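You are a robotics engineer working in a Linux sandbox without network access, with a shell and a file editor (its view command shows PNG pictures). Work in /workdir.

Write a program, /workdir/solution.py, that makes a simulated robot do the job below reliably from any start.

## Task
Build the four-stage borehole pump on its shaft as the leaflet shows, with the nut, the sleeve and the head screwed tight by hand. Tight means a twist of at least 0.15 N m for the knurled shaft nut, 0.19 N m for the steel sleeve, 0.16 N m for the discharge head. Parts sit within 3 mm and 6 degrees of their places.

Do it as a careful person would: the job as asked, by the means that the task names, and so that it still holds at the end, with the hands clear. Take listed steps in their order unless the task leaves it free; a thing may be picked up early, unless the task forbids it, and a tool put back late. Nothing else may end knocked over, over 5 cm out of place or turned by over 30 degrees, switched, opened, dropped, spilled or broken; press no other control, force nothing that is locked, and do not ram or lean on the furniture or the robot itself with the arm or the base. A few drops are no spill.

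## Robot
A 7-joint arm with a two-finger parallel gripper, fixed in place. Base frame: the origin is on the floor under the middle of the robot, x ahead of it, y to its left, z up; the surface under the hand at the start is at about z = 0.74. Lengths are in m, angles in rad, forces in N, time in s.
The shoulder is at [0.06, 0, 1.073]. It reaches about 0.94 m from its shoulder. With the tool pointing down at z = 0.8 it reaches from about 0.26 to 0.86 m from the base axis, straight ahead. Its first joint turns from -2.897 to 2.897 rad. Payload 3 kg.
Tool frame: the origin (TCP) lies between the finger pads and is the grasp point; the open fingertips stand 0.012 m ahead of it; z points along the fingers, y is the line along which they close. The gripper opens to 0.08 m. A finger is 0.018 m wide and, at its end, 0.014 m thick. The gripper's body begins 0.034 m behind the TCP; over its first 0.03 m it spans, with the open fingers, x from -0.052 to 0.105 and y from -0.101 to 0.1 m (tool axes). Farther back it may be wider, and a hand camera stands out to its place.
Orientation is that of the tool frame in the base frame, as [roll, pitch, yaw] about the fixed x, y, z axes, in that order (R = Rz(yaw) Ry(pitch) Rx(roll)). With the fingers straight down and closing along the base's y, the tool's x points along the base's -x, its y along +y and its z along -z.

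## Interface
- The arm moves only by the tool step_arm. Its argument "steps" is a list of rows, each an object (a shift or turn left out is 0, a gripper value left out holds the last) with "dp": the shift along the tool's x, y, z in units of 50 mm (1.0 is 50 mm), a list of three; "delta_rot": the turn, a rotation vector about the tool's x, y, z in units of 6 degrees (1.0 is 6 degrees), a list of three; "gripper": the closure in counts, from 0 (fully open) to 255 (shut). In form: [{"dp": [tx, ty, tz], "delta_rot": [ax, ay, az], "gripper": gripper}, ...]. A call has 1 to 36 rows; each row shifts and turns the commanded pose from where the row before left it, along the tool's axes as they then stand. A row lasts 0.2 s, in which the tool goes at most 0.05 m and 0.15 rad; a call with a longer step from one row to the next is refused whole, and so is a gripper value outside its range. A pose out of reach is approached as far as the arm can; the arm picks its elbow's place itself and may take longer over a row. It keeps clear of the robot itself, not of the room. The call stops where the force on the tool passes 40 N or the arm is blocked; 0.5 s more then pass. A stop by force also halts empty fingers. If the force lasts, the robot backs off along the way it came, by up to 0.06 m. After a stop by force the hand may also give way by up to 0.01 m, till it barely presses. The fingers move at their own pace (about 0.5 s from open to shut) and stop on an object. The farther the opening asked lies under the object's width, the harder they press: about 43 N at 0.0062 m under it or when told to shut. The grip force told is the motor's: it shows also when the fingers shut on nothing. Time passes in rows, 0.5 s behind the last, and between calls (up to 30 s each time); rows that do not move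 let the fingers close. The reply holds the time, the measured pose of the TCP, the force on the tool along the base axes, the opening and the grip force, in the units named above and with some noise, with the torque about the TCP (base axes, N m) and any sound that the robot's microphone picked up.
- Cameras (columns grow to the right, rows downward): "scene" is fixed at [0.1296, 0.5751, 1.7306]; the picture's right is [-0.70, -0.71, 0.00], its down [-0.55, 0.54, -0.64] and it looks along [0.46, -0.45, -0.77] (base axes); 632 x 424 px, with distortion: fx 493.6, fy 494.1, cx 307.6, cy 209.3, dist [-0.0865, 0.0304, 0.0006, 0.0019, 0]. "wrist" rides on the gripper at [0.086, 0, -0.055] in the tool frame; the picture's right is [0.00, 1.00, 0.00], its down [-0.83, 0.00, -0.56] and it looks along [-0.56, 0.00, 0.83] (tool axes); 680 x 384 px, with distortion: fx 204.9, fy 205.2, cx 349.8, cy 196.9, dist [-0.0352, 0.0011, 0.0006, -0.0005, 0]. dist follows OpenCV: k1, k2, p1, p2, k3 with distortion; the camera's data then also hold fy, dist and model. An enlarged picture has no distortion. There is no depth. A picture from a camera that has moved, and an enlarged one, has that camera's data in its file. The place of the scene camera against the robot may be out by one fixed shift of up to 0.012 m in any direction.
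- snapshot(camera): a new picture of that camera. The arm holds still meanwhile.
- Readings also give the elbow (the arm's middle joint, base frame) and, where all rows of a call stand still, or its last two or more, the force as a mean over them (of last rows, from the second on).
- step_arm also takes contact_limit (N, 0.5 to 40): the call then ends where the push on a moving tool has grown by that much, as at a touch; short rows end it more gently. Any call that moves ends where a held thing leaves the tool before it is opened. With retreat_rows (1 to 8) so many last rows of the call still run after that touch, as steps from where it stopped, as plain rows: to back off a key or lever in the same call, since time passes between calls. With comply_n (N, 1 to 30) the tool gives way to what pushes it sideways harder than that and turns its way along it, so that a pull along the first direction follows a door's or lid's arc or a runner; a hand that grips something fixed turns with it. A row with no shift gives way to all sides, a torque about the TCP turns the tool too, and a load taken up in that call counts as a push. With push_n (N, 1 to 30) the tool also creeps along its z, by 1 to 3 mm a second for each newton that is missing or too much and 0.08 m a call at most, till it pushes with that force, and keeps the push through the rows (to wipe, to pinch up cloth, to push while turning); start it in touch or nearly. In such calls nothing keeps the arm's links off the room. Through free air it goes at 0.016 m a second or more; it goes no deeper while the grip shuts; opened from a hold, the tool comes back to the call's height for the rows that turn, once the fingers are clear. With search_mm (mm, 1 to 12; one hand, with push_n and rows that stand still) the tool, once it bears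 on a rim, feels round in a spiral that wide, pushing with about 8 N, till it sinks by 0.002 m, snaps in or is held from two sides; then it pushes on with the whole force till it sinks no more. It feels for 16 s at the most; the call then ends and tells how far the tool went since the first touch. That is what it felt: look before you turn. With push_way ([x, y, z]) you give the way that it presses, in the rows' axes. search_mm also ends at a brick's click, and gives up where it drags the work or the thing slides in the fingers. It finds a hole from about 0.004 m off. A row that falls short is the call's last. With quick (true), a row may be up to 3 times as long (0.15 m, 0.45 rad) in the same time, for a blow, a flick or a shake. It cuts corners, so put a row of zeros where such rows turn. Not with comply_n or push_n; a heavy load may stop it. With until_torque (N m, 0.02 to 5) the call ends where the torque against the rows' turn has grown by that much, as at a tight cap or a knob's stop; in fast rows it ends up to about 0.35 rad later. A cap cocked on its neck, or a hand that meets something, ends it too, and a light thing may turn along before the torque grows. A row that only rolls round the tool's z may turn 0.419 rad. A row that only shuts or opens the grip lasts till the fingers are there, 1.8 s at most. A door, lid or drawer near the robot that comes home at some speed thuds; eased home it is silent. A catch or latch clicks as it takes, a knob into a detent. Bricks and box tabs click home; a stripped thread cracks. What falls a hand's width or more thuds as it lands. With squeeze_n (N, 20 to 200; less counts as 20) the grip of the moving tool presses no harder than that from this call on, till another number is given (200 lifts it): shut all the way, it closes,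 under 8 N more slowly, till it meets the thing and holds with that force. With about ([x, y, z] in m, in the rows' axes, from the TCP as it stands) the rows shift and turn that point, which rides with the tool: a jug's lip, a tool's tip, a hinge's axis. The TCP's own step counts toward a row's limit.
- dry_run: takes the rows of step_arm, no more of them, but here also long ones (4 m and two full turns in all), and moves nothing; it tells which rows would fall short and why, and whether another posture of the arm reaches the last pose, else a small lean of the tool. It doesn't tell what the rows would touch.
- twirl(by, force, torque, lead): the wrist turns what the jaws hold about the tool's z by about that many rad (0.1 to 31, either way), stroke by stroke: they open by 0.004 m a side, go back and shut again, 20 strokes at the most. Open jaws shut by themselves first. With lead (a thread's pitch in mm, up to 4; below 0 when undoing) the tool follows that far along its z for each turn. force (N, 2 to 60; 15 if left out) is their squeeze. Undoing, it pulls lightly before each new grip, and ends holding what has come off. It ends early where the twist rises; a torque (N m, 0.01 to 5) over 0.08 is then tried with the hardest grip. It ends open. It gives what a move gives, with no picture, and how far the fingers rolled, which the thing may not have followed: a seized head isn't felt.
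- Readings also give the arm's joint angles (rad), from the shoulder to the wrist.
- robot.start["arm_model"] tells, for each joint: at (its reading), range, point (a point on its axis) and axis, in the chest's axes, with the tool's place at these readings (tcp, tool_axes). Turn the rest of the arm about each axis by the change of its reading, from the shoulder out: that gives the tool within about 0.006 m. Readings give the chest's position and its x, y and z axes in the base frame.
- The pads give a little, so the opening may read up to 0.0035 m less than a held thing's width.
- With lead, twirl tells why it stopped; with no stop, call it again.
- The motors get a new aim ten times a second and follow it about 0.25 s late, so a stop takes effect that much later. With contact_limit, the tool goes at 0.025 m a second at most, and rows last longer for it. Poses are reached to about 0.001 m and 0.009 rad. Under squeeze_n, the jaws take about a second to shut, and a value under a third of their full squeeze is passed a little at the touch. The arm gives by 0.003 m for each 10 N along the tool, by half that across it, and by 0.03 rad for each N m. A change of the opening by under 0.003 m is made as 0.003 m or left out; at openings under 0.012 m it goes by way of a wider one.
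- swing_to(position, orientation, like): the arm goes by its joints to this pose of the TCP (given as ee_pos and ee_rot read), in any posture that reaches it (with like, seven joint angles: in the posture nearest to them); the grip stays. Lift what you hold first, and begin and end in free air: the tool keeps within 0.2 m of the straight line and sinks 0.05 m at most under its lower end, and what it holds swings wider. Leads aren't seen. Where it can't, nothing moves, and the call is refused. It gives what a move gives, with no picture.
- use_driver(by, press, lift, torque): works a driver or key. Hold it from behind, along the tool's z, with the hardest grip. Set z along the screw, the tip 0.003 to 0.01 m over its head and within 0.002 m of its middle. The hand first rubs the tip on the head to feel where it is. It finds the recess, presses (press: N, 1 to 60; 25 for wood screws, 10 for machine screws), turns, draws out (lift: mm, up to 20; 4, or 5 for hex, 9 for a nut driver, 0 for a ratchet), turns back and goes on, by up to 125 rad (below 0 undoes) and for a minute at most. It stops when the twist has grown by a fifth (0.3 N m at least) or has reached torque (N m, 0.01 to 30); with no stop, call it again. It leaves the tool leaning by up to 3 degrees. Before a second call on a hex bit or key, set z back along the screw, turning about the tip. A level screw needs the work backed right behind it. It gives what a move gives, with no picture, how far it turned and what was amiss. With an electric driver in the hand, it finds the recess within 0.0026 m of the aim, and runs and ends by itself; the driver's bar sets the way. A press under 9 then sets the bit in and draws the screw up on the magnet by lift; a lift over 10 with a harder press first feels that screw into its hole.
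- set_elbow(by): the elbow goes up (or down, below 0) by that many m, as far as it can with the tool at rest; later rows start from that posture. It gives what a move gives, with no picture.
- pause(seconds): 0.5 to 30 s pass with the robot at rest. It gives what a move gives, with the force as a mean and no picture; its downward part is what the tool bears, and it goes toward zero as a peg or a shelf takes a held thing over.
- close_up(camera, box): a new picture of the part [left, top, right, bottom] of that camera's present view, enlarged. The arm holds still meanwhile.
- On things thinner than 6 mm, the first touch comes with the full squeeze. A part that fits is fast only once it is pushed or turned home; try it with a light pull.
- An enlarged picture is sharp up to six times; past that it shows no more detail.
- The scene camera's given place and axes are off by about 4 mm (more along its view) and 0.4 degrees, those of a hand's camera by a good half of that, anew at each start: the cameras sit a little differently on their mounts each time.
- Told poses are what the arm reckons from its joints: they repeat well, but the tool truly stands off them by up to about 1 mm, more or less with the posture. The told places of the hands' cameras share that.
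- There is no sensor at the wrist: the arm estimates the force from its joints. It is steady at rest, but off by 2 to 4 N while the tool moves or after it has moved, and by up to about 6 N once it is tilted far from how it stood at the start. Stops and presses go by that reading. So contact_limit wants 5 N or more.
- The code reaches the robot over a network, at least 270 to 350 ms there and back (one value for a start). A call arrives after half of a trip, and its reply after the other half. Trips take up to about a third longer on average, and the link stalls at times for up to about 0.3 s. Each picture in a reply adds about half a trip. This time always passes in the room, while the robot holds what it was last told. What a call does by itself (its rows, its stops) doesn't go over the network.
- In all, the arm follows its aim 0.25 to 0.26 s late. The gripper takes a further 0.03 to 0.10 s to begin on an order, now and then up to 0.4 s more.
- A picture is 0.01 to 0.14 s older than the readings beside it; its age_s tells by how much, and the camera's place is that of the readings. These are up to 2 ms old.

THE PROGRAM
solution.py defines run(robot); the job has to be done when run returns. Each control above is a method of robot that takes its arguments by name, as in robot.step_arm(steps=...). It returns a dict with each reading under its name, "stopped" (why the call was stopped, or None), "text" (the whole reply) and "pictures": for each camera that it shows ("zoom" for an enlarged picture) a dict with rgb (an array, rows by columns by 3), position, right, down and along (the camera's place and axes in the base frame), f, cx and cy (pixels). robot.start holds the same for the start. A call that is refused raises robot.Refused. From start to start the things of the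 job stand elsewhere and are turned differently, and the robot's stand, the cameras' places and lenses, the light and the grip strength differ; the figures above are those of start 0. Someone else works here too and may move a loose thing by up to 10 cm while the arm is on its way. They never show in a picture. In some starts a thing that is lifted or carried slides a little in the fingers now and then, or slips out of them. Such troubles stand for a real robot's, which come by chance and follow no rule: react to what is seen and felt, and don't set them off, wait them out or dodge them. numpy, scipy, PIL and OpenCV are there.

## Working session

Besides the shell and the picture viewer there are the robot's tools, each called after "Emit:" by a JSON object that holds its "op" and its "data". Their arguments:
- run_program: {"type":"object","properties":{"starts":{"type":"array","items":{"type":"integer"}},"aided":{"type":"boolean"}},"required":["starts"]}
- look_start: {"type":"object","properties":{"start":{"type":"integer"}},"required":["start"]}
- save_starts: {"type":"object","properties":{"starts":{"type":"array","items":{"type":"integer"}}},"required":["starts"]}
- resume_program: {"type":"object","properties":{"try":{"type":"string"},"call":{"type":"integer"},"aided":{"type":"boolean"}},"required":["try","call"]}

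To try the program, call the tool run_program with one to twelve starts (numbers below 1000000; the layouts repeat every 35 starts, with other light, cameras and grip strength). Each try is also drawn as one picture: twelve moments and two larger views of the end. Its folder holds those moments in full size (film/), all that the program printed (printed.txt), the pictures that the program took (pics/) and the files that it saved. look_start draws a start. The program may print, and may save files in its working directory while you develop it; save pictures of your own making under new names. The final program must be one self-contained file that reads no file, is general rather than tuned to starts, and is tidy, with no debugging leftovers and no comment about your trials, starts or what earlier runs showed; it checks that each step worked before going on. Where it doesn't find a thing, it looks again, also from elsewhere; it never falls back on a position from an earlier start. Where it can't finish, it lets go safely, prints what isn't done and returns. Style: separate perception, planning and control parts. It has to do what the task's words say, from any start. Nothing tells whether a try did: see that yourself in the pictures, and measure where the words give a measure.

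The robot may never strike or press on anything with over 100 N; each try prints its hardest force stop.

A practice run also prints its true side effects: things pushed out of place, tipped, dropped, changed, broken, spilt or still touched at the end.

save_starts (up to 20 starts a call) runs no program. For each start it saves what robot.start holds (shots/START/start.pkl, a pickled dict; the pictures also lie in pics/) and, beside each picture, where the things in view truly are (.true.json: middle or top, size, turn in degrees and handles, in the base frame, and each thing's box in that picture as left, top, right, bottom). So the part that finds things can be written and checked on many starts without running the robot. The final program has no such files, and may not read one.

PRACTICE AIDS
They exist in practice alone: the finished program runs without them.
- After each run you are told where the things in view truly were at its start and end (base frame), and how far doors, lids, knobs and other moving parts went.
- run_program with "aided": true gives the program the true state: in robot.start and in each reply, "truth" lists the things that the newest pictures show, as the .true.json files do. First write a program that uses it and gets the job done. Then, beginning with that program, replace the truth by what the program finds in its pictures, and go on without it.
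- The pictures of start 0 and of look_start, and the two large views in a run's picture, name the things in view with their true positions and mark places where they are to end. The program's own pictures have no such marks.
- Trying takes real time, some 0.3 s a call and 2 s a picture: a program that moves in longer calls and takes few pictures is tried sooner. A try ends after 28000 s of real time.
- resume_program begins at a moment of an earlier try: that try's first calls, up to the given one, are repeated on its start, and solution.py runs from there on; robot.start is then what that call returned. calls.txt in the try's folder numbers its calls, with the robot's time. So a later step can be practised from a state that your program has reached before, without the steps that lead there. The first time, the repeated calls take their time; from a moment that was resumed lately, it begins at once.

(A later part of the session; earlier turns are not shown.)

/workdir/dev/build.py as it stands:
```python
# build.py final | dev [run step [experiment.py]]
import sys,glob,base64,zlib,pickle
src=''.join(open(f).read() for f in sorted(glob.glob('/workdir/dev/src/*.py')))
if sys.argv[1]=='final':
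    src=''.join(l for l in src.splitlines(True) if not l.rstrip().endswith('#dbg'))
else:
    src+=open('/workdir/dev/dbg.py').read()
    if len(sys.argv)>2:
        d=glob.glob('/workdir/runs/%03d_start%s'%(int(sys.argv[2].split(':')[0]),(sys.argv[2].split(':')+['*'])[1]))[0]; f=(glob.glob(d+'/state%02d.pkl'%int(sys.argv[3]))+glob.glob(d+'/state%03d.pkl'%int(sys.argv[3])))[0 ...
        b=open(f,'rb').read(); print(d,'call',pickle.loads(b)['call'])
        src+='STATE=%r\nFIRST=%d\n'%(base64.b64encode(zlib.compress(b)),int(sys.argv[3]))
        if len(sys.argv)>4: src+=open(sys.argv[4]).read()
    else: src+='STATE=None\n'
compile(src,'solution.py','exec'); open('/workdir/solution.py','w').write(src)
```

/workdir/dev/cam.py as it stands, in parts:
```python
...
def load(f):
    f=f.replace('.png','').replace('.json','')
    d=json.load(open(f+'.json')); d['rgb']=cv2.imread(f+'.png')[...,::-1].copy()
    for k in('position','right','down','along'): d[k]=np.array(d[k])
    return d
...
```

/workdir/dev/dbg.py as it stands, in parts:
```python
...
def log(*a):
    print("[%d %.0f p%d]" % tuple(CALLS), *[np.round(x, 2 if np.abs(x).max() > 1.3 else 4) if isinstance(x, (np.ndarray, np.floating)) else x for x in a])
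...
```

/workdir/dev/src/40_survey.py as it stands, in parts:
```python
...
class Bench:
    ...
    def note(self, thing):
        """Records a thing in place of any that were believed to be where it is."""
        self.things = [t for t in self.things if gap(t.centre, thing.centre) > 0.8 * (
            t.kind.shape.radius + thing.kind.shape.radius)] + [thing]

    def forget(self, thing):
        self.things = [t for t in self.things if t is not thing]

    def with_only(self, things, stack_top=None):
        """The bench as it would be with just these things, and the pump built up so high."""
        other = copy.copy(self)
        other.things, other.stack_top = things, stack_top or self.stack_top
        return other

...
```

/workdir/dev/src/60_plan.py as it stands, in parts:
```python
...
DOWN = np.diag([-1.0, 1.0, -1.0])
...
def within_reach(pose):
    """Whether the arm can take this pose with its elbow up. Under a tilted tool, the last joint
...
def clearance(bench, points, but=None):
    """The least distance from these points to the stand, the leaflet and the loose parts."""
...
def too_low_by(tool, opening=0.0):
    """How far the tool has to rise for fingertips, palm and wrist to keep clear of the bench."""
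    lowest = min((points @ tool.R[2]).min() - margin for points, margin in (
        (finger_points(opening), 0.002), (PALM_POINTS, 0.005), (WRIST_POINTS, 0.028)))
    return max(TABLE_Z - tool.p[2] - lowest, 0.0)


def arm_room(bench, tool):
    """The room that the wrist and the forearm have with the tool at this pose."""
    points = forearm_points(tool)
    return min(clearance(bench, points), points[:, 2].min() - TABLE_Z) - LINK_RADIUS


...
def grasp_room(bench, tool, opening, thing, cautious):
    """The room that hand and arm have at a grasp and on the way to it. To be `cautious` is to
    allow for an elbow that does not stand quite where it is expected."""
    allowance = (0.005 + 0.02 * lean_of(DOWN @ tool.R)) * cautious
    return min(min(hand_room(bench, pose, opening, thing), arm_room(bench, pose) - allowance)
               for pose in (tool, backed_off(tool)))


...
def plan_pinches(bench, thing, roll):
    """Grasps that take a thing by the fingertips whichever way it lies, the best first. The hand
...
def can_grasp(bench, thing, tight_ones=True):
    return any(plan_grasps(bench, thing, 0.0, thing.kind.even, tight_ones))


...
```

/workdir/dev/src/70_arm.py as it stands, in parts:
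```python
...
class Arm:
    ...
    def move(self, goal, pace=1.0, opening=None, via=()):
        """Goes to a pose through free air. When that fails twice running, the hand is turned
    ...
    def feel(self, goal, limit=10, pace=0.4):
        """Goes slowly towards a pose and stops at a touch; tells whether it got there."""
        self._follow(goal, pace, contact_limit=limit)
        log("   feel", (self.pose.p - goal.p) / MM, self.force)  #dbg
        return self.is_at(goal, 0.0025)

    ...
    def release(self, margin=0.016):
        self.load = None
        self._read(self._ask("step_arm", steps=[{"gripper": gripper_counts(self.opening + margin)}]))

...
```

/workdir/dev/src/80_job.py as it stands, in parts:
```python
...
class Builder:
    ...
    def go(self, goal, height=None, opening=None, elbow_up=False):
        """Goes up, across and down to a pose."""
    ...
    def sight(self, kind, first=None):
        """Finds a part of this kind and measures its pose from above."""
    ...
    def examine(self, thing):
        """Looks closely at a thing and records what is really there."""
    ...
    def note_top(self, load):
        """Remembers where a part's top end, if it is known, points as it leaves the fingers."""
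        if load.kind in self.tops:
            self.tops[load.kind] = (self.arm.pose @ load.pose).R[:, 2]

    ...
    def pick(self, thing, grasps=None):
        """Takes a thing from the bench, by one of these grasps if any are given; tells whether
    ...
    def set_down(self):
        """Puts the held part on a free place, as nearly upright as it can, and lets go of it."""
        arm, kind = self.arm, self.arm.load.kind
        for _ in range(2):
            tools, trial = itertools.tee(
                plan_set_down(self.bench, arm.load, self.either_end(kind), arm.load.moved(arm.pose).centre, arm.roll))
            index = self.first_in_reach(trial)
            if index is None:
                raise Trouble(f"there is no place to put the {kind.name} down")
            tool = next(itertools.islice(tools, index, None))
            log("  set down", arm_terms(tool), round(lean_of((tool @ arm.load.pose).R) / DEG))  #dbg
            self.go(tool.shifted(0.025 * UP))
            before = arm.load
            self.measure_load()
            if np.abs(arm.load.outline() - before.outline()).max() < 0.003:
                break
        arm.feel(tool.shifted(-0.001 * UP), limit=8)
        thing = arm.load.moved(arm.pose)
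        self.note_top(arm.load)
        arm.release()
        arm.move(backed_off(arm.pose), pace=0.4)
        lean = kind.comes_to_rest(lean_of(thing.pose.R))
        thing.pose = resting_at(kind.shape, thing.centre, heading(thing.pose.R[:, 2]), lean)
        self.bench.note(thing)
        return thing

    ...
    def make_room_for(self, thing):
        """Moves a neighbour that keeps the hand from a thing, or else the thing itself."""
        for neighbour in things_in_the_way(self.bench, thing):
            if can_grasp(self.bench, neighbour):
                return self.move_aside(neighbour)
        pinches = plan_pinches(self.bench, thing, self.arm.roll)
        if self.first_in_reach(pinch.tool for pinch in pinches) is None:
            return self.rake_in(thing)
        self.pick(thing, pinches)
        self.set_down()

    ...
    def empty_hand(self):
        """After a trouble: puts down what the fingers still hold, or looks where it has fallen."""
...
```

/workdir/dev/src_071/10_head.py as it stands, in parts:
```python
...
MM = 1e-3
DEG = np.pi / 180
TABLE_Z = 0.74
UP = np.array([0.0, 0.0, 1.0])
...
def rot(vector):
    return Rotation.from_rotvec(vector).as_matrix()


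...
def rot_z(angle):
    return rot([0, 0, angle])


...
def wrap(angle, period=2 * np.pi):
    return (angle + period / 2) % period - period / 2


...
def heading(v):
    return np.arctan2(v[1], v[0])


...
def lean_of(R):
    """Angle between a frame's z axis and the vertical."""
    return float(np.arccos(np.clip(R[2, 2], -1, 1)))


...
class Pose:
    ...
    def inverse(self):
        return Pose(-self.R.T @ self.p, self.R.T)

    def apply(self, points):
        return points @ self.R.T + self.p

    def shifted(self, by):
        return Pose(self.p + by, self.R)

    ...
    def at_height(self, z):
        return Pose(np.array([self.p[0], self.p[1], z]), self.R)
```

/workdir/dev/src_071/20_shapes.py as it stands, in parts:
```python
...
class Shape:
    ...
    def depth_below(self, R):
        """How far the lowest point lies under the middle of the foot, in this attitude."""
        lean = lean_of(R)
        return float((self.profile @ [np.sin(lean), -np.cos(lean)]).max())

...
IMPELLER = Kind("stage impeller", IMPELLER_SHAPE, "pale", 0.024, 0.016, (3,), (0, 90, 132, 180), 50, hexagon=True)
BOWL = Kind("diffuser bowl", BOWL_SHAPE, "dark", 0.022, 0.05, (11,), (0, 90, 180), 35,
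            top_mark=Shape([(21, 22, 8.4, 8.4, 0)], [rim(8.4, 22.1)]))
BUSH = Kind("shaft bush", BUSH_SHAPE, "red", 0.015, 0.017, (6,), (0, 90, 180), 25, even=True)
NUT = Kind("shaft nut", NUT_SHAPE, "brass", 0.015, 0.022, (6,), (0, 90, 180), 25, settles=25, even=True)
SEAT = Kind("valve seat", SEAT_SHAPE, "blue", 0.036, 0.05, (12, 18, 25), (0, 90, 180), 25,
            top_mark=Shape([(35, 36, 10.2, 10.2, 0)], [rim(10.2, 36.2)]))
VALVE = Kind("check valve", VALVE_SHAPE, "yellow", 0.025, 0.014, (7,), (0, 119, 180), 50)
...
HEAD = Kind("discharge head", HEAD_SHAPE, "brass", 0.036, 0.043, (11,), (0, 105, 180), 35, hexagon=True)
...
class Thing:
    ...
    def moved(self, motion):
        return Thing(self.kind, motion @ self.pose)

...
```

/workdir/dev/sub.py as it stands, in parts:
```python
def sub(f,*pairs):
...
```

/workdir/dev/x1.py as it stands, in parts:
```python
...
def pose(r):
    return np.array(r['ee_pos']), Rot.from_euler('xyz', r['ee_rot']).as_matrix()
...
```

Emit:
{"op": "resume_program", "data": {"try": "072_start214", "call": 268}}

```text
start 214: the program ran to its end; ended at 1325 s after 259 calls; force stops 0; side effects: none; picture: runs/073_start214/film.png
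truly, at the start (base frame, m): stage impeller middle [0.425, 0.587, 0.751], turned 34.0 degrees; diffuser bowl middle [0.368, 0.341, 0.751], turned -123.0 degrees; stage impeller middle [0.296, 0.503, 0.751], turned -104.0 degrees; diffuser bowl middle [0.451, 0.199, 0.751], turned 112.0 degrees; stage impeller middle [0.17, 0.587, 0.751], turned -47.0 degrees; diffuser bowl middle [0.574, 0.132, 0.751], turned 136.0 degrees; stage impeller middle [0.24, 0.684, 0.751], turned -169.0 degrees; diffuser bowl middle [0.627, 0.212, 0.751], turned 141.0 degrees; shaft bush middle [0.66, 0.386, 0.746], turned -57.0 degrees; valve seat middle [0.361, 0.639, 0.758], turned 174.0 degrees; check valve middle [0.547, 0.61, 0.752], turned 6.0 degrees; knurled shaft nut middle [0.466, 0.545, 0.746], turned 30.0 degrees; steel sleeve middle [0.808, 0.34, 0.768], turned -177.0 degrees; discharge head middle [0.623, 0.477, 0.759], turned 152.0 degrees
truly, at the end (base frame, m): valve seat middle [0.499, 0.428, 0.899], turned 148.0 degrees; check valve middle [0.498, 0.428, 0.925], turned 2.0 degrees; steel sleeve middle [0.498, 0.428, 0.856], turned 166.0 degrees; discharge head middle [0.498, 0.428, 0.939], turned 155.0 degrees; leaflet middle [0.705, 0.725, 0.873], turned -42.0 degrees
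3 18.326 7
[520 1302 p46]   on pump [0.1464 0.0926 0.3045] 0.2891402056399837 0.97
[522 1306 p46]    feel [-0.4011  0.3368 -0.7045] [0.4 0.2 0.4]
[523 1307 p46]    settle [0.1989 0.2368 0.6955] [0.2462 0.3295 0.4988]
[524 1321 p46]    ! the twist at the wrist rose to the torque asked for None [0.4983 0.4284 0.9558] [-0.7 -0.2  0.6] 0.0643 
[524 1321 p46]    twirl [0.4983 0.4284 0.9558] 0.0643 0.471 2
[526 1323 p47]   on pump [0.1127 0.2169 0.1549] 0.26540613414181013 0.95
END [527, 1325.2, 47]
```

```bash
cd /workdir && head -48 runs/073_start214/printed.txt | cut -c1-220
```

```text
[269 0 p1] STEP 9 shaft nut [1.016, 0.728, 0.023, 1.175, -0.016, 1.237, 0.0]
[271 478 p2] survey [('sleeve', 0.808, 0.338), ('seat', 0.359, 0.64), ('valve', 0.546, 0.606), ('head', 0.622, 0.475), ('nut', 0.509, 0.75)]
[273 483 p3]   look shaft nut [0.512  0.7532 0.7506] [3.23 2.96] 90 [0.54, 0.54, 0.36, 0.35, 0.54, 0.54, 0.78, 0.35, 0.6]
[275 483 p3]   grasp [ 1.03  0.87  0.76 -0.11 -0.6   2.97] False 0.029 1.9
[277 501 p3]    elbow [ 0.92  0.84  0.18  1.21 -0.43  0.52 -2.69] [0.2239, 0.2389, 1.223] time_s: 500.6
ee_pos: [0.4972, 0.7368, 0.9997]
ee_rot: [3.138, -0.614, 0.86]
force: [-1.2, -0.5, 1.2
[279 503 p4]   hover [0.0409 0.932 ] 0.87
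[280 507 p4]    feel [ 0.1344 -0.3087 -0.6298] [-2.1 -1.4  1.8]
[281 508 p4]    grip 0.0118 27.4
[282 508 p4]   set down [ 1.1854  0.5406  0.762   0.278  -0.474   0.5305] 103
[286 519 p5]   in hand [ 6.17 -0.36 -8.37] [-0.0143 -0.0091 -0.    ] 0.38
[287 522 p5]    feel [-0.3965  0.3904  0.1788] [-0.6 -1.   1.1]
[293 537 p5]    swung [ 1.16 -0.3   0.04  2.38  0.01  1.06 -0.55]
[295 539 p6]   look shaft nut [0.2636 0.5042 0.7506] [ 2.54 -2.67] 90 [0.76, 0.56, 0.16, 0.12, 0.4, 0.31, 0.74, 0.12, 0.37]
[296 539 p6]   grasp [ 1.19  0.54  0.76 -0.75 -0.44  2.1 ] False 0.039 4.5
[299 559 p7]   hover [0.367  0.6392] 0.8
[300 562 p7]    feel [-0.4399 -0.5536  0.0921] [-2.1 -1.7  2.1]
[301 564 p7]    grip 0.021 27.2
[302 564 p7]   set down [1.18 0.55 0.76 0.44 0.   1.58] 165
[306 572 p8]   in hand [ 0.4  -0.14 -2.11] [ 0.014  -0.3546  0.    ] 0.83
[307 575 p8]    feel [0.6022 0.0028 1.1066] [ 0.6 -1.1  0. ]
[313 588 p8]    swung [ 1.16 -0.3   0.02  2.38  0.01  1.06 -1.61]
[315 590 p9]   look shaft nut [0.2668 0.5051 0.746 ] [ 3.59 -0.97] 180 [0.97, 0.95]
[316 590 p9]   grasp [1.18 0.55 0.76 0.   0.   1.57] True 0.04 0.0
[318 593 p10]   hover [-0.1974  0.1161] 0.93
[319 597 p10]    feel [-0.4799  0.1555 -0.    ] [ 0.9 -1.3  1.2]
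[320 598 p10]    grip 0.021 27.1
[323 604 p11]   in hand [-0.2898 -0.4933 -0.1222] [-0.0043 -0.0745 -0.    ] 0.91
[325 608 p11]    settle [0.3315 0.2049 0.221 ] [ 0.1721 -0.2272  0.149 ]
[326 608 p11]    feel [-0.6685  0.5049 -0.579 ] [ 0.2 -0.3 -0.4]
[327 610 p11]    settle [ 0.1315 -0.2951  0.621 ] [ 0.1711 -0.228  -0.3667]
[328 611 p11]    ! stopped in row 3: the force on the tool changed by as much as was aske None [0.4979 0.4281 0.9145] [-1.7 -1.9  0.7] 0.021 
[328 611 p11]    feel [ 0.13 -0.1   6.62] [-1.7 -1.9  0.7]
[328 611 p11]   foot at 159.42
[331 614 p12]   on pump [-0.06 -0.08  6.25] 0.3691566710094244 0.91
[333 618 p12]    feel [-0.2011 -0.1632 -0.0471] [ 1.2 -0.8  1.3]
[338 623 p12]    settle [ 0.6989 -0.6632 -0.0471] [ 0.348   0.0575 -0.0043]
[339 685 p12]    twirl [0.4979 0.429  0.9124] 0.0343 19.548 7
[342 689 p13]   on pump [0.05 0.21 2.67] 0.7014291881507715 0.85
[344 693 p13]    feel [-0.2011 -0.3632  0.4344] [-0.2 -1.9  0.7]
[346 695 p13]    settle [-0.3011 -0.0632 -0.2656] [-0.1303 -0.067  -0.259 ]
[347 772 p13]    ! it turns too hard, or the strokes slip, at about 0.25 N m None [0.498  0.4282 0.9085] [-1.1 -1.5  0.1] 0.033 
[347 772 p13]    twirl [0.498  0.4282 0.9085] 0.033 18.361 8
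[349 773 p14]   on pump [0.0403 0.1153 0.2791] 0.5606151525964785 0.9
[351 777 p14]    feel [ 0.3989  0.0368 -0.2791] [-1.3 -0.3  1.1]
[352 778 p14]    settle [ 0.1989 -0.0632  0.4209] [-0.3797 -0.3454 -0.0057]
```

```bash
cd /workdir && cat dev/exp/tip.py; ls runs/072_start212/*.pkl | head -3
```

```text
_ways=ways_to_rest
def tipping(load, either_end):
    kind, axis, ways = load.kind, load.pose.R[:, 2], []
    for rest in kind.rests:
        for slack, side in itertools.product(range(-15, 16, 5), (1, -1)):
            pitch = wrap(side * (rest + slack) * DEG - np.arctan2(-axis[0], -axis[2]))
            if abs(pitch) > 100 * DEG or not 0 <= rest + slack <= 180: continue
            R = DOWN @ rot([0, pitch, 0])
            part = load.moved(Pose(np.zeros(3), R))
            tool = Pose(-part.centre, R).at_height(TABLE_Z + kind.shape.depth_below(part.pose.R) - part.pose.p[2])
            fall = too_low_by(tool)
            if fall < (0.04 if kind is VALVE else .012):
                ways.append((0.06 * (180-rest) + .1 * abs(slack) + 0.5 * abs(pitch) + (30 if kind is VALVE else 100) * fall, tool.shifted(fall * UP)))
    return sorted(ways, key=lambda way: way[0])
def experiment(b):
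    global ways_to_rest, straight_grasps
    ways_to_rest=tipping; straight_grasps=lambda t:[]
    b.either_end=lambda k:False; b.right_way_round=lambda t:t
    a=b.arm; rec=[]
    def tr(p):
        T=[t for t in a.last_truth if t.get("middle") is not None]
        return min(T,key=lambda t:gap(t["centre"],p))
    for kind in (VALVE, NUT, BUSH, BOWL):
        try:
            thing=b.sight(kind)
            for k in range(3):
                GUARD[0]=GUARD[1]
                b.pick(thing); thing=b.set_down()
                b.look_from(tool_over(thing.centre,TRAVEL_Z,np.clip(a.roll,-1.2,2.4)))
                a.snapshot()
                v=a.close_up(thing.centre,max(kind.shape.radius,kind.shape.height/2)+.022)
                T=a.robot.snapshot(camera="wrist")["truth"]
                if isinstance(T,dict): T=T.get("things") or T.get("wrist")
                t=min([t for t in T if kind.name.split()[-1] in t["name"]] or [dict(centre=thing.centre)],key=lambda t:gap(t["centre"],thing.centre))
                pose,q=locate_near(v,thing,.022)
                log("RESULT",kind.name,round(lean_of(thing.pose.R)/DEG),thing.centre,heading(thing.pose.R[:,2])/DEG,q,{k:v for k,v in t.items() if k!="box"})
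                rec.append((kind.name,CALLS[2],thing.pose.p,thing.pose.R,t)); pickle.dump(rec,open("rec.pkl","wb"))
                if 'tilt' in t and abs(t['tilt']-lean_of(thing.pose.R)/DEG)>5:
                    thing.pose=resting_at(kind.shape,np.array(t['centre']),heading(thing.pose.R[:,2]),t['tilt']*DEG)
                    v=a.close_up(thing.centre,max(kind.shape.radius,kind.shape.height/2)+.022); pose,q=locate_near(v,thing,.022); log(q)
                if q>.6: thing.pose=pose
                else: thing.pose=thing.pose.shifted((np.array(t["centre"])-thing.centre)*[1,1,0])
                if lean_of(thing.pose.R)>170*DEG: break
        except Trouble as e:
            log("TROUBLE",e)
            try: b.empty_hand()
            except Trouble as e: log(e)
runs/072_start212/state033.pkl
runs/072_start212/state053.pkl
runs/072_start212/state059.pkl
```

```bash
cd /workdir && cat > dev/exp/pinch.py <<'E'
_ways=ways_to_rest; _straight=straight_grasps; _places=free_places
def lying(load, either_end):
    kind, axis, ways = load.kind, load.pose.R[:, 2], []
    rest=[r for r in kind.rests if r%180][-1]
    for slack, side in itertools.product(range(-10, 11, 5), (1, -1)):
        pitch = wrap(side * (rest + slack) * DEG - np.arctan2(-axis[0], -axis[2]))
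        if abs(pitch) > 100 * DEG: continue
        R = DOWN @ rot([0, pitch, 0])
        part = load.moved(Pose(np.zeros(3), R))
        tool = Pose(-part.centre, R).at_height(TABLE_Z + kind.shape.depth_below(part.pose.R) - part.pose.p[2])
        fall = too_low_by(tool)
        if fall < 0.025:
            ways.append((.1 * abs(slack) + 0.5 * abs(pitch) + 100 * fall, tool.shifted(fall * UP)))
    return sorted(ways, key=lambda way: way[0]) or [(9+c,t) for c,t in _ways(load, either_end)]
def experiment(b):
    global ways_to_rest, straight_grasps, free_places
    a=b.arm; rng=np.random.default_rng(1); L=b.bench.leaflet
    for kind in KINDS_TO_TRY:
        try:
            GUARD[0]=GUARD[1]
            thing=b.sight(kind)
            ways_to_rest=lying; straight_grasps=lambda t:[]
            def places(bench, near):
                P=[L.apply(np.array([x,y,0])) for x in (-0.09,-0.11,-0.13) for y in rng.permutation(np.arange(-0.18,0.19,0.02))]
                P=[p for p in P if clearance(bench.with_only(bench.things), np.array([p+0.02*UP+d*L.R[:,0] for d in (-0.06,0)]))>0.05]
                return P+_places(bench, near)
            free_places=places
            try:
                b.pick(thing); thing=b.set_down()
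            finally:
                ways_to_rest=_ways; straight_grasps=_straight; free_places=_places
            thing=b.examine(thing)
            if not thing: log("LOST"); continue
            x=L.inverse().apply(thing.centre)[0]; way=L.R[:,0]; r=kind.shape.radius
            if -x<0.16:
                R=rot_z(heading(way))@rot([0,-15*DEG,0])@DOWN
                s=Pose(thing.centre-(r+0.022)*way,R).at_height(TABLE_Z+0.017); e=s.shifted((-x+0.022-r-0.017)*way)
                if within_reach(e) and grasp_room(b.bench,s,0.0,thing,True)>0.003 and arm_room(b.bench,e)>0.01:
                    b.go(s.shifted(0.05*UP),opening=0.0); a.feel(s,limit=8); a.feel(e,limit=6); a.move(a.pose.shifted(-0.015*way),0.4); a.move(a.pose.shifted(0.05*UP),0.4)
                    b.bench.forget(thing); thing=thing.moved(Pose((-x-r)*way)); b.bench.note(thing)
            thing=b.sight(kind,first=thing)
            log("RESULT placed",kind.name,L.inverse().apply(thing.centre),round(lean_of(thing.pose.R)/DEG),round((heading(thing.pose.R[:,2])-heading(way))/DEG),can_grasp(b.bench,thing))
            P=plan_pinches(b.bench,thing,a.roll)
            if not P: log("RESULT no pinch"); continue
            b.pick(thing,P); log("RESULT pinched",P[0].widths,a.opening)
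            thing=b.set_down(); want=thing.centre
            thing=b.sight(kind,first=thing)
            log("RESULT after",kind.name,(thing.centre-want)/MM,round(lean_of(thing.pose.R)/DEG),can_grasp(b.bench,thing))
        except Trouble as e:
            log("RESULT TROUBLE",e)
            try: b.empty_hand()
            except Trouble as e: log(e)
KINDS_TO_TRY=(NUT,BUSH,BOWL,IMPELLER,VALVE,SEAT,HEAD,BOWL,IMPELLER)
E
python3 dev/build.py dev 72:212 33 dev/exp/pinch.py
```

```text
/workdir/runs/072_start212 call 33
```

Emit:
{"op": "resume_program", "data": {"try": "072_start212", "call": 33}}

```text
start 212: the program ran to its end; ended at 816 s after 359 calls; force stops 0; side effects: none; picture: runs/074_start212/film.png
truly, at the start (base frame, m): stage impeller middle [0.65, -0.171, 0.751], turned -155.0 degrees; diffuser bowl middle [0.588, -0.407, 0.751], turned -130.0 degrees; stage impeller middle [0.48, 0.219, 0.751], turned 85.0 degrees; diffuser bowl middle [0.421, -0.25, 0.751], turned -109.0 degrees; stage impeller middle [0.669, 0.155, 0.751], turned 80.0 degrees; diffuser bowl middle [0.78, -0.309, 0.751], turned -109.0 degrees; stage impeller middle [0.442, -0.009, 0.751], turned 16.0 degrees; diffuser bowl middle [0.524, -0.163, 0.751], turned 7.0 degrees; shaft bush middle [0.717, 0.079, 0.746], turned 62.0 degrees; valve seat middle [0.579, 0.219, 0.758], turned -45.0 degrees; check valve middle [0.53, 0.05, 0.752], turned -60.0 degrees; knurled shaft nut middle [0.789, 0.002, 0.746], turned 39.0 degrees; steel sleeve middle [0.555, -0.293, 0.768], turned -154.0 degrees; discharge head middle [0.755, -0.112, 0.759], turned -133.0 degrees
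truly, at the end (base frame, m): stage impeller middle [0.745, 0.07, 0.751], turned -110.0 degrees; stage impeller middle [0.48, 0.219, 0.751], turned 85.0 degrees; diffuser bowl middle [0.48, -0.254, 0.751], turned 104.0 degrees; stage impeller middle [0.669, 0.155, 0.751], turned 80.0 degrees; stage impeller middle [0.561, 0.139, 0.751], turned 139.0 degrees; diffuser bowl middle [0.399, -0.419, 0.751], turned 3.0 degrees; shaft bush middle [0.441, 0.391, 0.746], turned -50.0 degrees; valve seat middle [0.576, 0.238, 0.758], turned -179.0 degrees; check valve middle [0.578, 0.386, 0.752], turned -13.0 degrees; knurled shaft nut middle [0.734, 0.353, 0.746], turned -109.0 degrees; steel sleeve middle [0.577, -0.339, 0.768], turned -64.0 degrees; discharge head middle [0.474, 0.073, 0.766], turned 111.0 degrees; leaflet middle [0.933, 0.046, 0.873], turned -91.0 degrees
214804)) 0.0151
[380 789 p73]   set down [ 0.2723  0.519   0.7634  0.1562 -0.0895  1.0503] 0
[384 798 p74]   in hand [ 0.4448 -0.637  -0.1794] [-0.0743 -0.1264 -0.1832] 0.9
[385 801 p74]    feel [-0.1566 -0.2979  1.2912] [ 1.8 -2.6  5.1]
[390 814 p74]    swung [ 0.27 -0.3   0.    2.37 -0.    1.07 -1.06]
[392 816 p75]   look stage impeller [0.5601 0.1394 0.751 ] [-0.568  -1.0531] 0 [0.88, 0.88, 0.58]
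[392 816 p75] RESULT after stage impeller [-0.568  -1.0531  0.    ] 0 True
END [392, 815.7, 75]
```

```bash
cd /workdir && grep -E "RESULT|LOST|Error|! " runs/074_start212/printed.txt | cut -c1-220
```

```text
[56 104 p6] RESULT placed shaft nut [-0.1028  0.204   0.006 ] 0 -54 True
[60 111 p7] RESULT TROUBLE the shaft nut is no longer where it was
[83 152 p12] RESULT placed shaft bush [-0.3909  0.3303  0.0059] 0 94 True
[89 164 p13] RESULT pinched (0.01, np.float64(0.01673617093085672)) 0.0157
[97 175 p15] RESULT after shaft bush [-0.795   0.2652  0.    ] 0 True
[124 230 p20] RESULT placed diffuser bowl [-0.4174 -0.4758  0.026 ] 90 -79 True
[130 245 p21] RESULT pinched (0.01, np.float64(0.03903509953439316)) 0.0078
[140 262 p23] RESULT after diffuser bowl [ -9.32   0.2  -15.  ] 180 True
[163 314 p27]    ! stopped in row 4: the force on the tool changed by as much as was aske None [0.7242 0.0706 0.7584] [-0.8 -0.4  5.3] 0.0 
[171 336 p30] RESULT placed stage impeller [-0.3863 -0.0643  0.011 ] 0 -70 True
[177 351 p31] RESULT pinched (0.01, np.float64(0.039453955191231266)) 0.0148
[187 366 p33] RESULT after stage impeller [-0.2633  0.4406  0.    ] 0 True
[207 403 p38] RESULT placed check valve [-0.0914  0.1796  0.012 ] 0 -102 True
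[212 413 p39] RESULT pinched (0.01, np.float64(0.031924164323831744)) 0.0126
[222 429 p41] RESULT after check valve [-0.6759  0.0873  0.    ] 0 True
[253 496 p46] RESULT placed valve seat [-0.0403  0.2024  0.0265] 90 -176 True
[259 514 p47] RESULT pinched (0.01, np.float64(0.055592210978902795)) 0.0484
[265 526 p48]    ! stopped in row 4: the force on the tool changed by as much as was aske None [0.5833 0.247  0.7735] [-0.2 -1.2  1.4] 0.0484 
[270 534 p49] RESULT after valve seat [-0.8772  1.0721 -0.    ] 0 True
[294 594 p54] RESULT placed discharge head [-0.3593 -0.009   0.0262] 105 123 True
[300 616 p55] RESULT pinched (0.01, np.float64(0.0525186423261407)) 0.0272
[306 627 p56]    ! stopped in row 4: the force on the tool changed by as much as was aske None [0.4725 0.0903 0.7787] [1.  2.  0.8] 0.0269 
[310 632 p57] RESULT after discharge head [  3.39 -20.51  -0.  ] 105 True
[334 691 p62] RESULT placed diffuser bowl [-0.4161 -0.2982  0.026 ] 90 -124 True
[340 705 p63] RESULT pinched (0.01, np.float64(0.022693635525661414)) 0.0073
[350 727 p64]    !  thud [ 0.4035 -0.2425  1.0005] [ 1.7 -0.6  0.2] 0.0795 
[354 735 p67] RESULT after diffuser bowl [ 77.7  -11.64 -15.  ] 180 True
[373 774 p72] RESULT placed stage impeller [-0.0912  0.1817  0.011 ] 0 -110 True
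[379 789 p73] RESULT pinched (0.01, np.float64(0.039450460662214804)) 0.0151
[392 816 p75] RESULT after stage impeller [-0.568  -1.0531  0.    ] 0 True
```

```bash
cd /workdir && python3 - <<'E'
exec(open('dev/sub.py').read())
sub('80_job.py',("""        self.note_top(arm.load)
        arm.release()
""","""        self.note_top(arm.load)
        finger_in_bore = 1.5 * kind.shape.height * abs(arm.load.pose.R[1, 2])
        arm.release(0.016 + finger_in_bore)
"""),
('''        """Moves a neighbour that keeps the hand from a thing, or else the thing itself."""''',
 '''        """Moves a neighbour that keeps the hand from a thing, or else the thing itself: between
        the fingertips where they reach it, else with the sleeve."""'''))
E
sed -i 's/^KINDS_TO_TRY=.*/KINDS_TO_TRY=(BOWL,BOWL,SEAT,HEAD,BOWL,NUT,BUSH)/; s/if -x<0.16:/if -x<0.2:/' dev/exp/pinch.py; ls runs/072_start220/*.pkl | head -1; python3 dev/build.py dev 72:220 $(ls runs/072_start220/*.pkl | head -1 | grep -o '[0-9]*\.pkl' | sed 's/\.pkl//; s/^0*//') dev/exp/pinch.py
```

```text
runs/072_start220/state030.pkl
/workdir/runs/072_start220 call 30
```

Emit:
{"op": "resume_program", "data": {"try": "072_start220", "call": 30}}

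```text
start 220: the program ran to its end; ended at 697 s after 285 calls; force stops 0; side effects: none; picture: runs/075_start220/film.png
truly, at the start (base frame, m): stage impeller middle [0.218, 0.708, 0.751], turned -46.0 degrees; diffuser bowl middle [0.513, 0.633, 0.751], turned 47.0 degrees; stage impeller middle [0.329, 0.507, 0.751], turned 83.0 degrees; diffuser bowl middle [0.6, 0.335, 0.751], turned -175.0 degrees; stage impeller middle [0.256, 0.424, 0.751], turned -121.0 degrees; diffuser bowl middle [0.652, 0.398, 0.751], turned 44.0 degrees; stage impeller middle [0.369, 0.652, 0.751], turned 155.0 degrees; diffuser bowl middle [0.343, 0.256, 0.751], turned -15.0 degrees; shaft bush middle [0.452, 0.679, 0.746], turned -40.0 degrees; valve seat middle [0.138, 0.632, 0.758], turned 138.0 degrees; check valve middle [0.429, 0.567, 0.752], turned -112.0 degrees; knurled shaft nut middle [0.511, 0.538, 0.746], turned -52.0 degrees; steel sleeve middle [0.798, 0.374, 0.768], turned 171.0 degrees; discharge head middle [0.612, 0.532, 0.759], turned 132.0 degrees
truly, at the end (base frame, m): 
SULT pinched (0.01, np.float64(0.01651634793022927)) 0.016
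[302 672 p58]   set down [ 1.48  0.47  0.76 -0.   -0.26 -0.  ] 0
[306 680 p59]   in hand [0.1429 0.3765 0.0566] [0.0001 0.2503 0.    ] 0.95
[307 683 p59]    feel [0.2806 0.1679 1.0481] [0.1 0.3 2.7]
[313 695 p59]    swung [ 1.48 -0.3   0.01  2.37  0.    1.07  0.  ]
[315 696 p60]   look shaft bush [0.1013 0.4689 0.7459] [0.2422 0.6013] 0 [0.99, 1.0]
[315 696 p60] RESULT after shaft bush [0.2422 0.6013 0.    ] 0 True
END [315, 696.5, 60]
```

```bash
cd /workdir && grep -E "RESULT|LOST|Error|! " runs/075_start220/printed.txt | cut -c1-220
```

```text
[53 99 p6] RESULT placed diffuser bowl [-0.3528 -0.3989  0.011 ] 180 -74 True
[59 114 p7] RESULT pinched (0.01, np.float64(0.05163739308173221)) 0.0493
[67 125 p9] RESULT after diffuser bowl [-0.1702 -0.0034  0.    ] 180 True
[91 174 p14] RESULT placed diffuser bowl [-0.3366 -0.5486  0.026 ] 90 -121 True
[97 190 p15] RESULT pinched (0.01, np.float64(0.02256789227725717)) 0.0082
[110 213 p17] RESULT after diffuser bowl [ 17.34 -18.76  -0.  ] 90 True
[134 268 p22] RESULT placed valve seat [-0.0866  0.1249  0.0265] 90 -33 True
[140 287 p23] RESULT pinched (0.01, np.float64(0.037230824306221155)) 0.0051
[151 313 p25]    ! stopped in row 3: the force on the tool changed by as much as was aske None [0.1606 0.5188 0.7806] [-2.2 -1.8  1.4] 0.0048 
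[159 327 p28] RESULT after valve seat [ 32.11 -22.52  -8.  ] 180 True
[181 388 p33] RESULT placed discharge head [-0.093   0.163   0.0262] 105 -207 True
[187 417 p34] RESULT pinched (0.01, np.float64(0.052168525008589706)) 0.0269
[198 437 p36] RESULT after discharge head [10.04 -3.43 -0.  ] 105 True
[220 501 p41] RESULT placed diffuser bowl [-0.0852  0.1426  0.026 ] 90 -32 True
[226 517 p42] RESULT pinched (0.01, np.float64(0.02215881209942977)) 0.0088
[237 542 p44] RESULT after diffuser bowl [ -8.73 -20.5   -0.  ] 90 True
[258 592 p49] RESULT placed shaft nut [-0.1188  0.1397  0.006 ] 0 -151 True
[264 604 p50] RESULT pinched (0.01, np.float64(0.020858769491705675)) 0.0207
[274 621 p52] RESULT after shaft nut [-0.7193  0.0142 -0.    ] 0 True
[295 661 p57] RESULT placed shaft bush [-0.1055  0.1513  0.0059] 0 -134 True
[301 672 p58] RESULT pinched (0.01, np.float64(0.01651634793022927)) 0.016
[315 696 p60] RESULT after shaft bush [0.2422 0.6013 0.    ] 0 True
```

```bash
cd /workdir && cat > dev/short.sh <<'E'
#!/bin/bash
for d in /workdir/runs/$1_start*; do echo "== ${d##*start}"; grep -E "^Step|Stopped|Error|limit at|blocked|withdrawn" $d/printed.txt | grep -v "sleeve has to be turned" | cut -c1-200; done
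E
python3 dev/build.py dev
```

```text
(no output)
```

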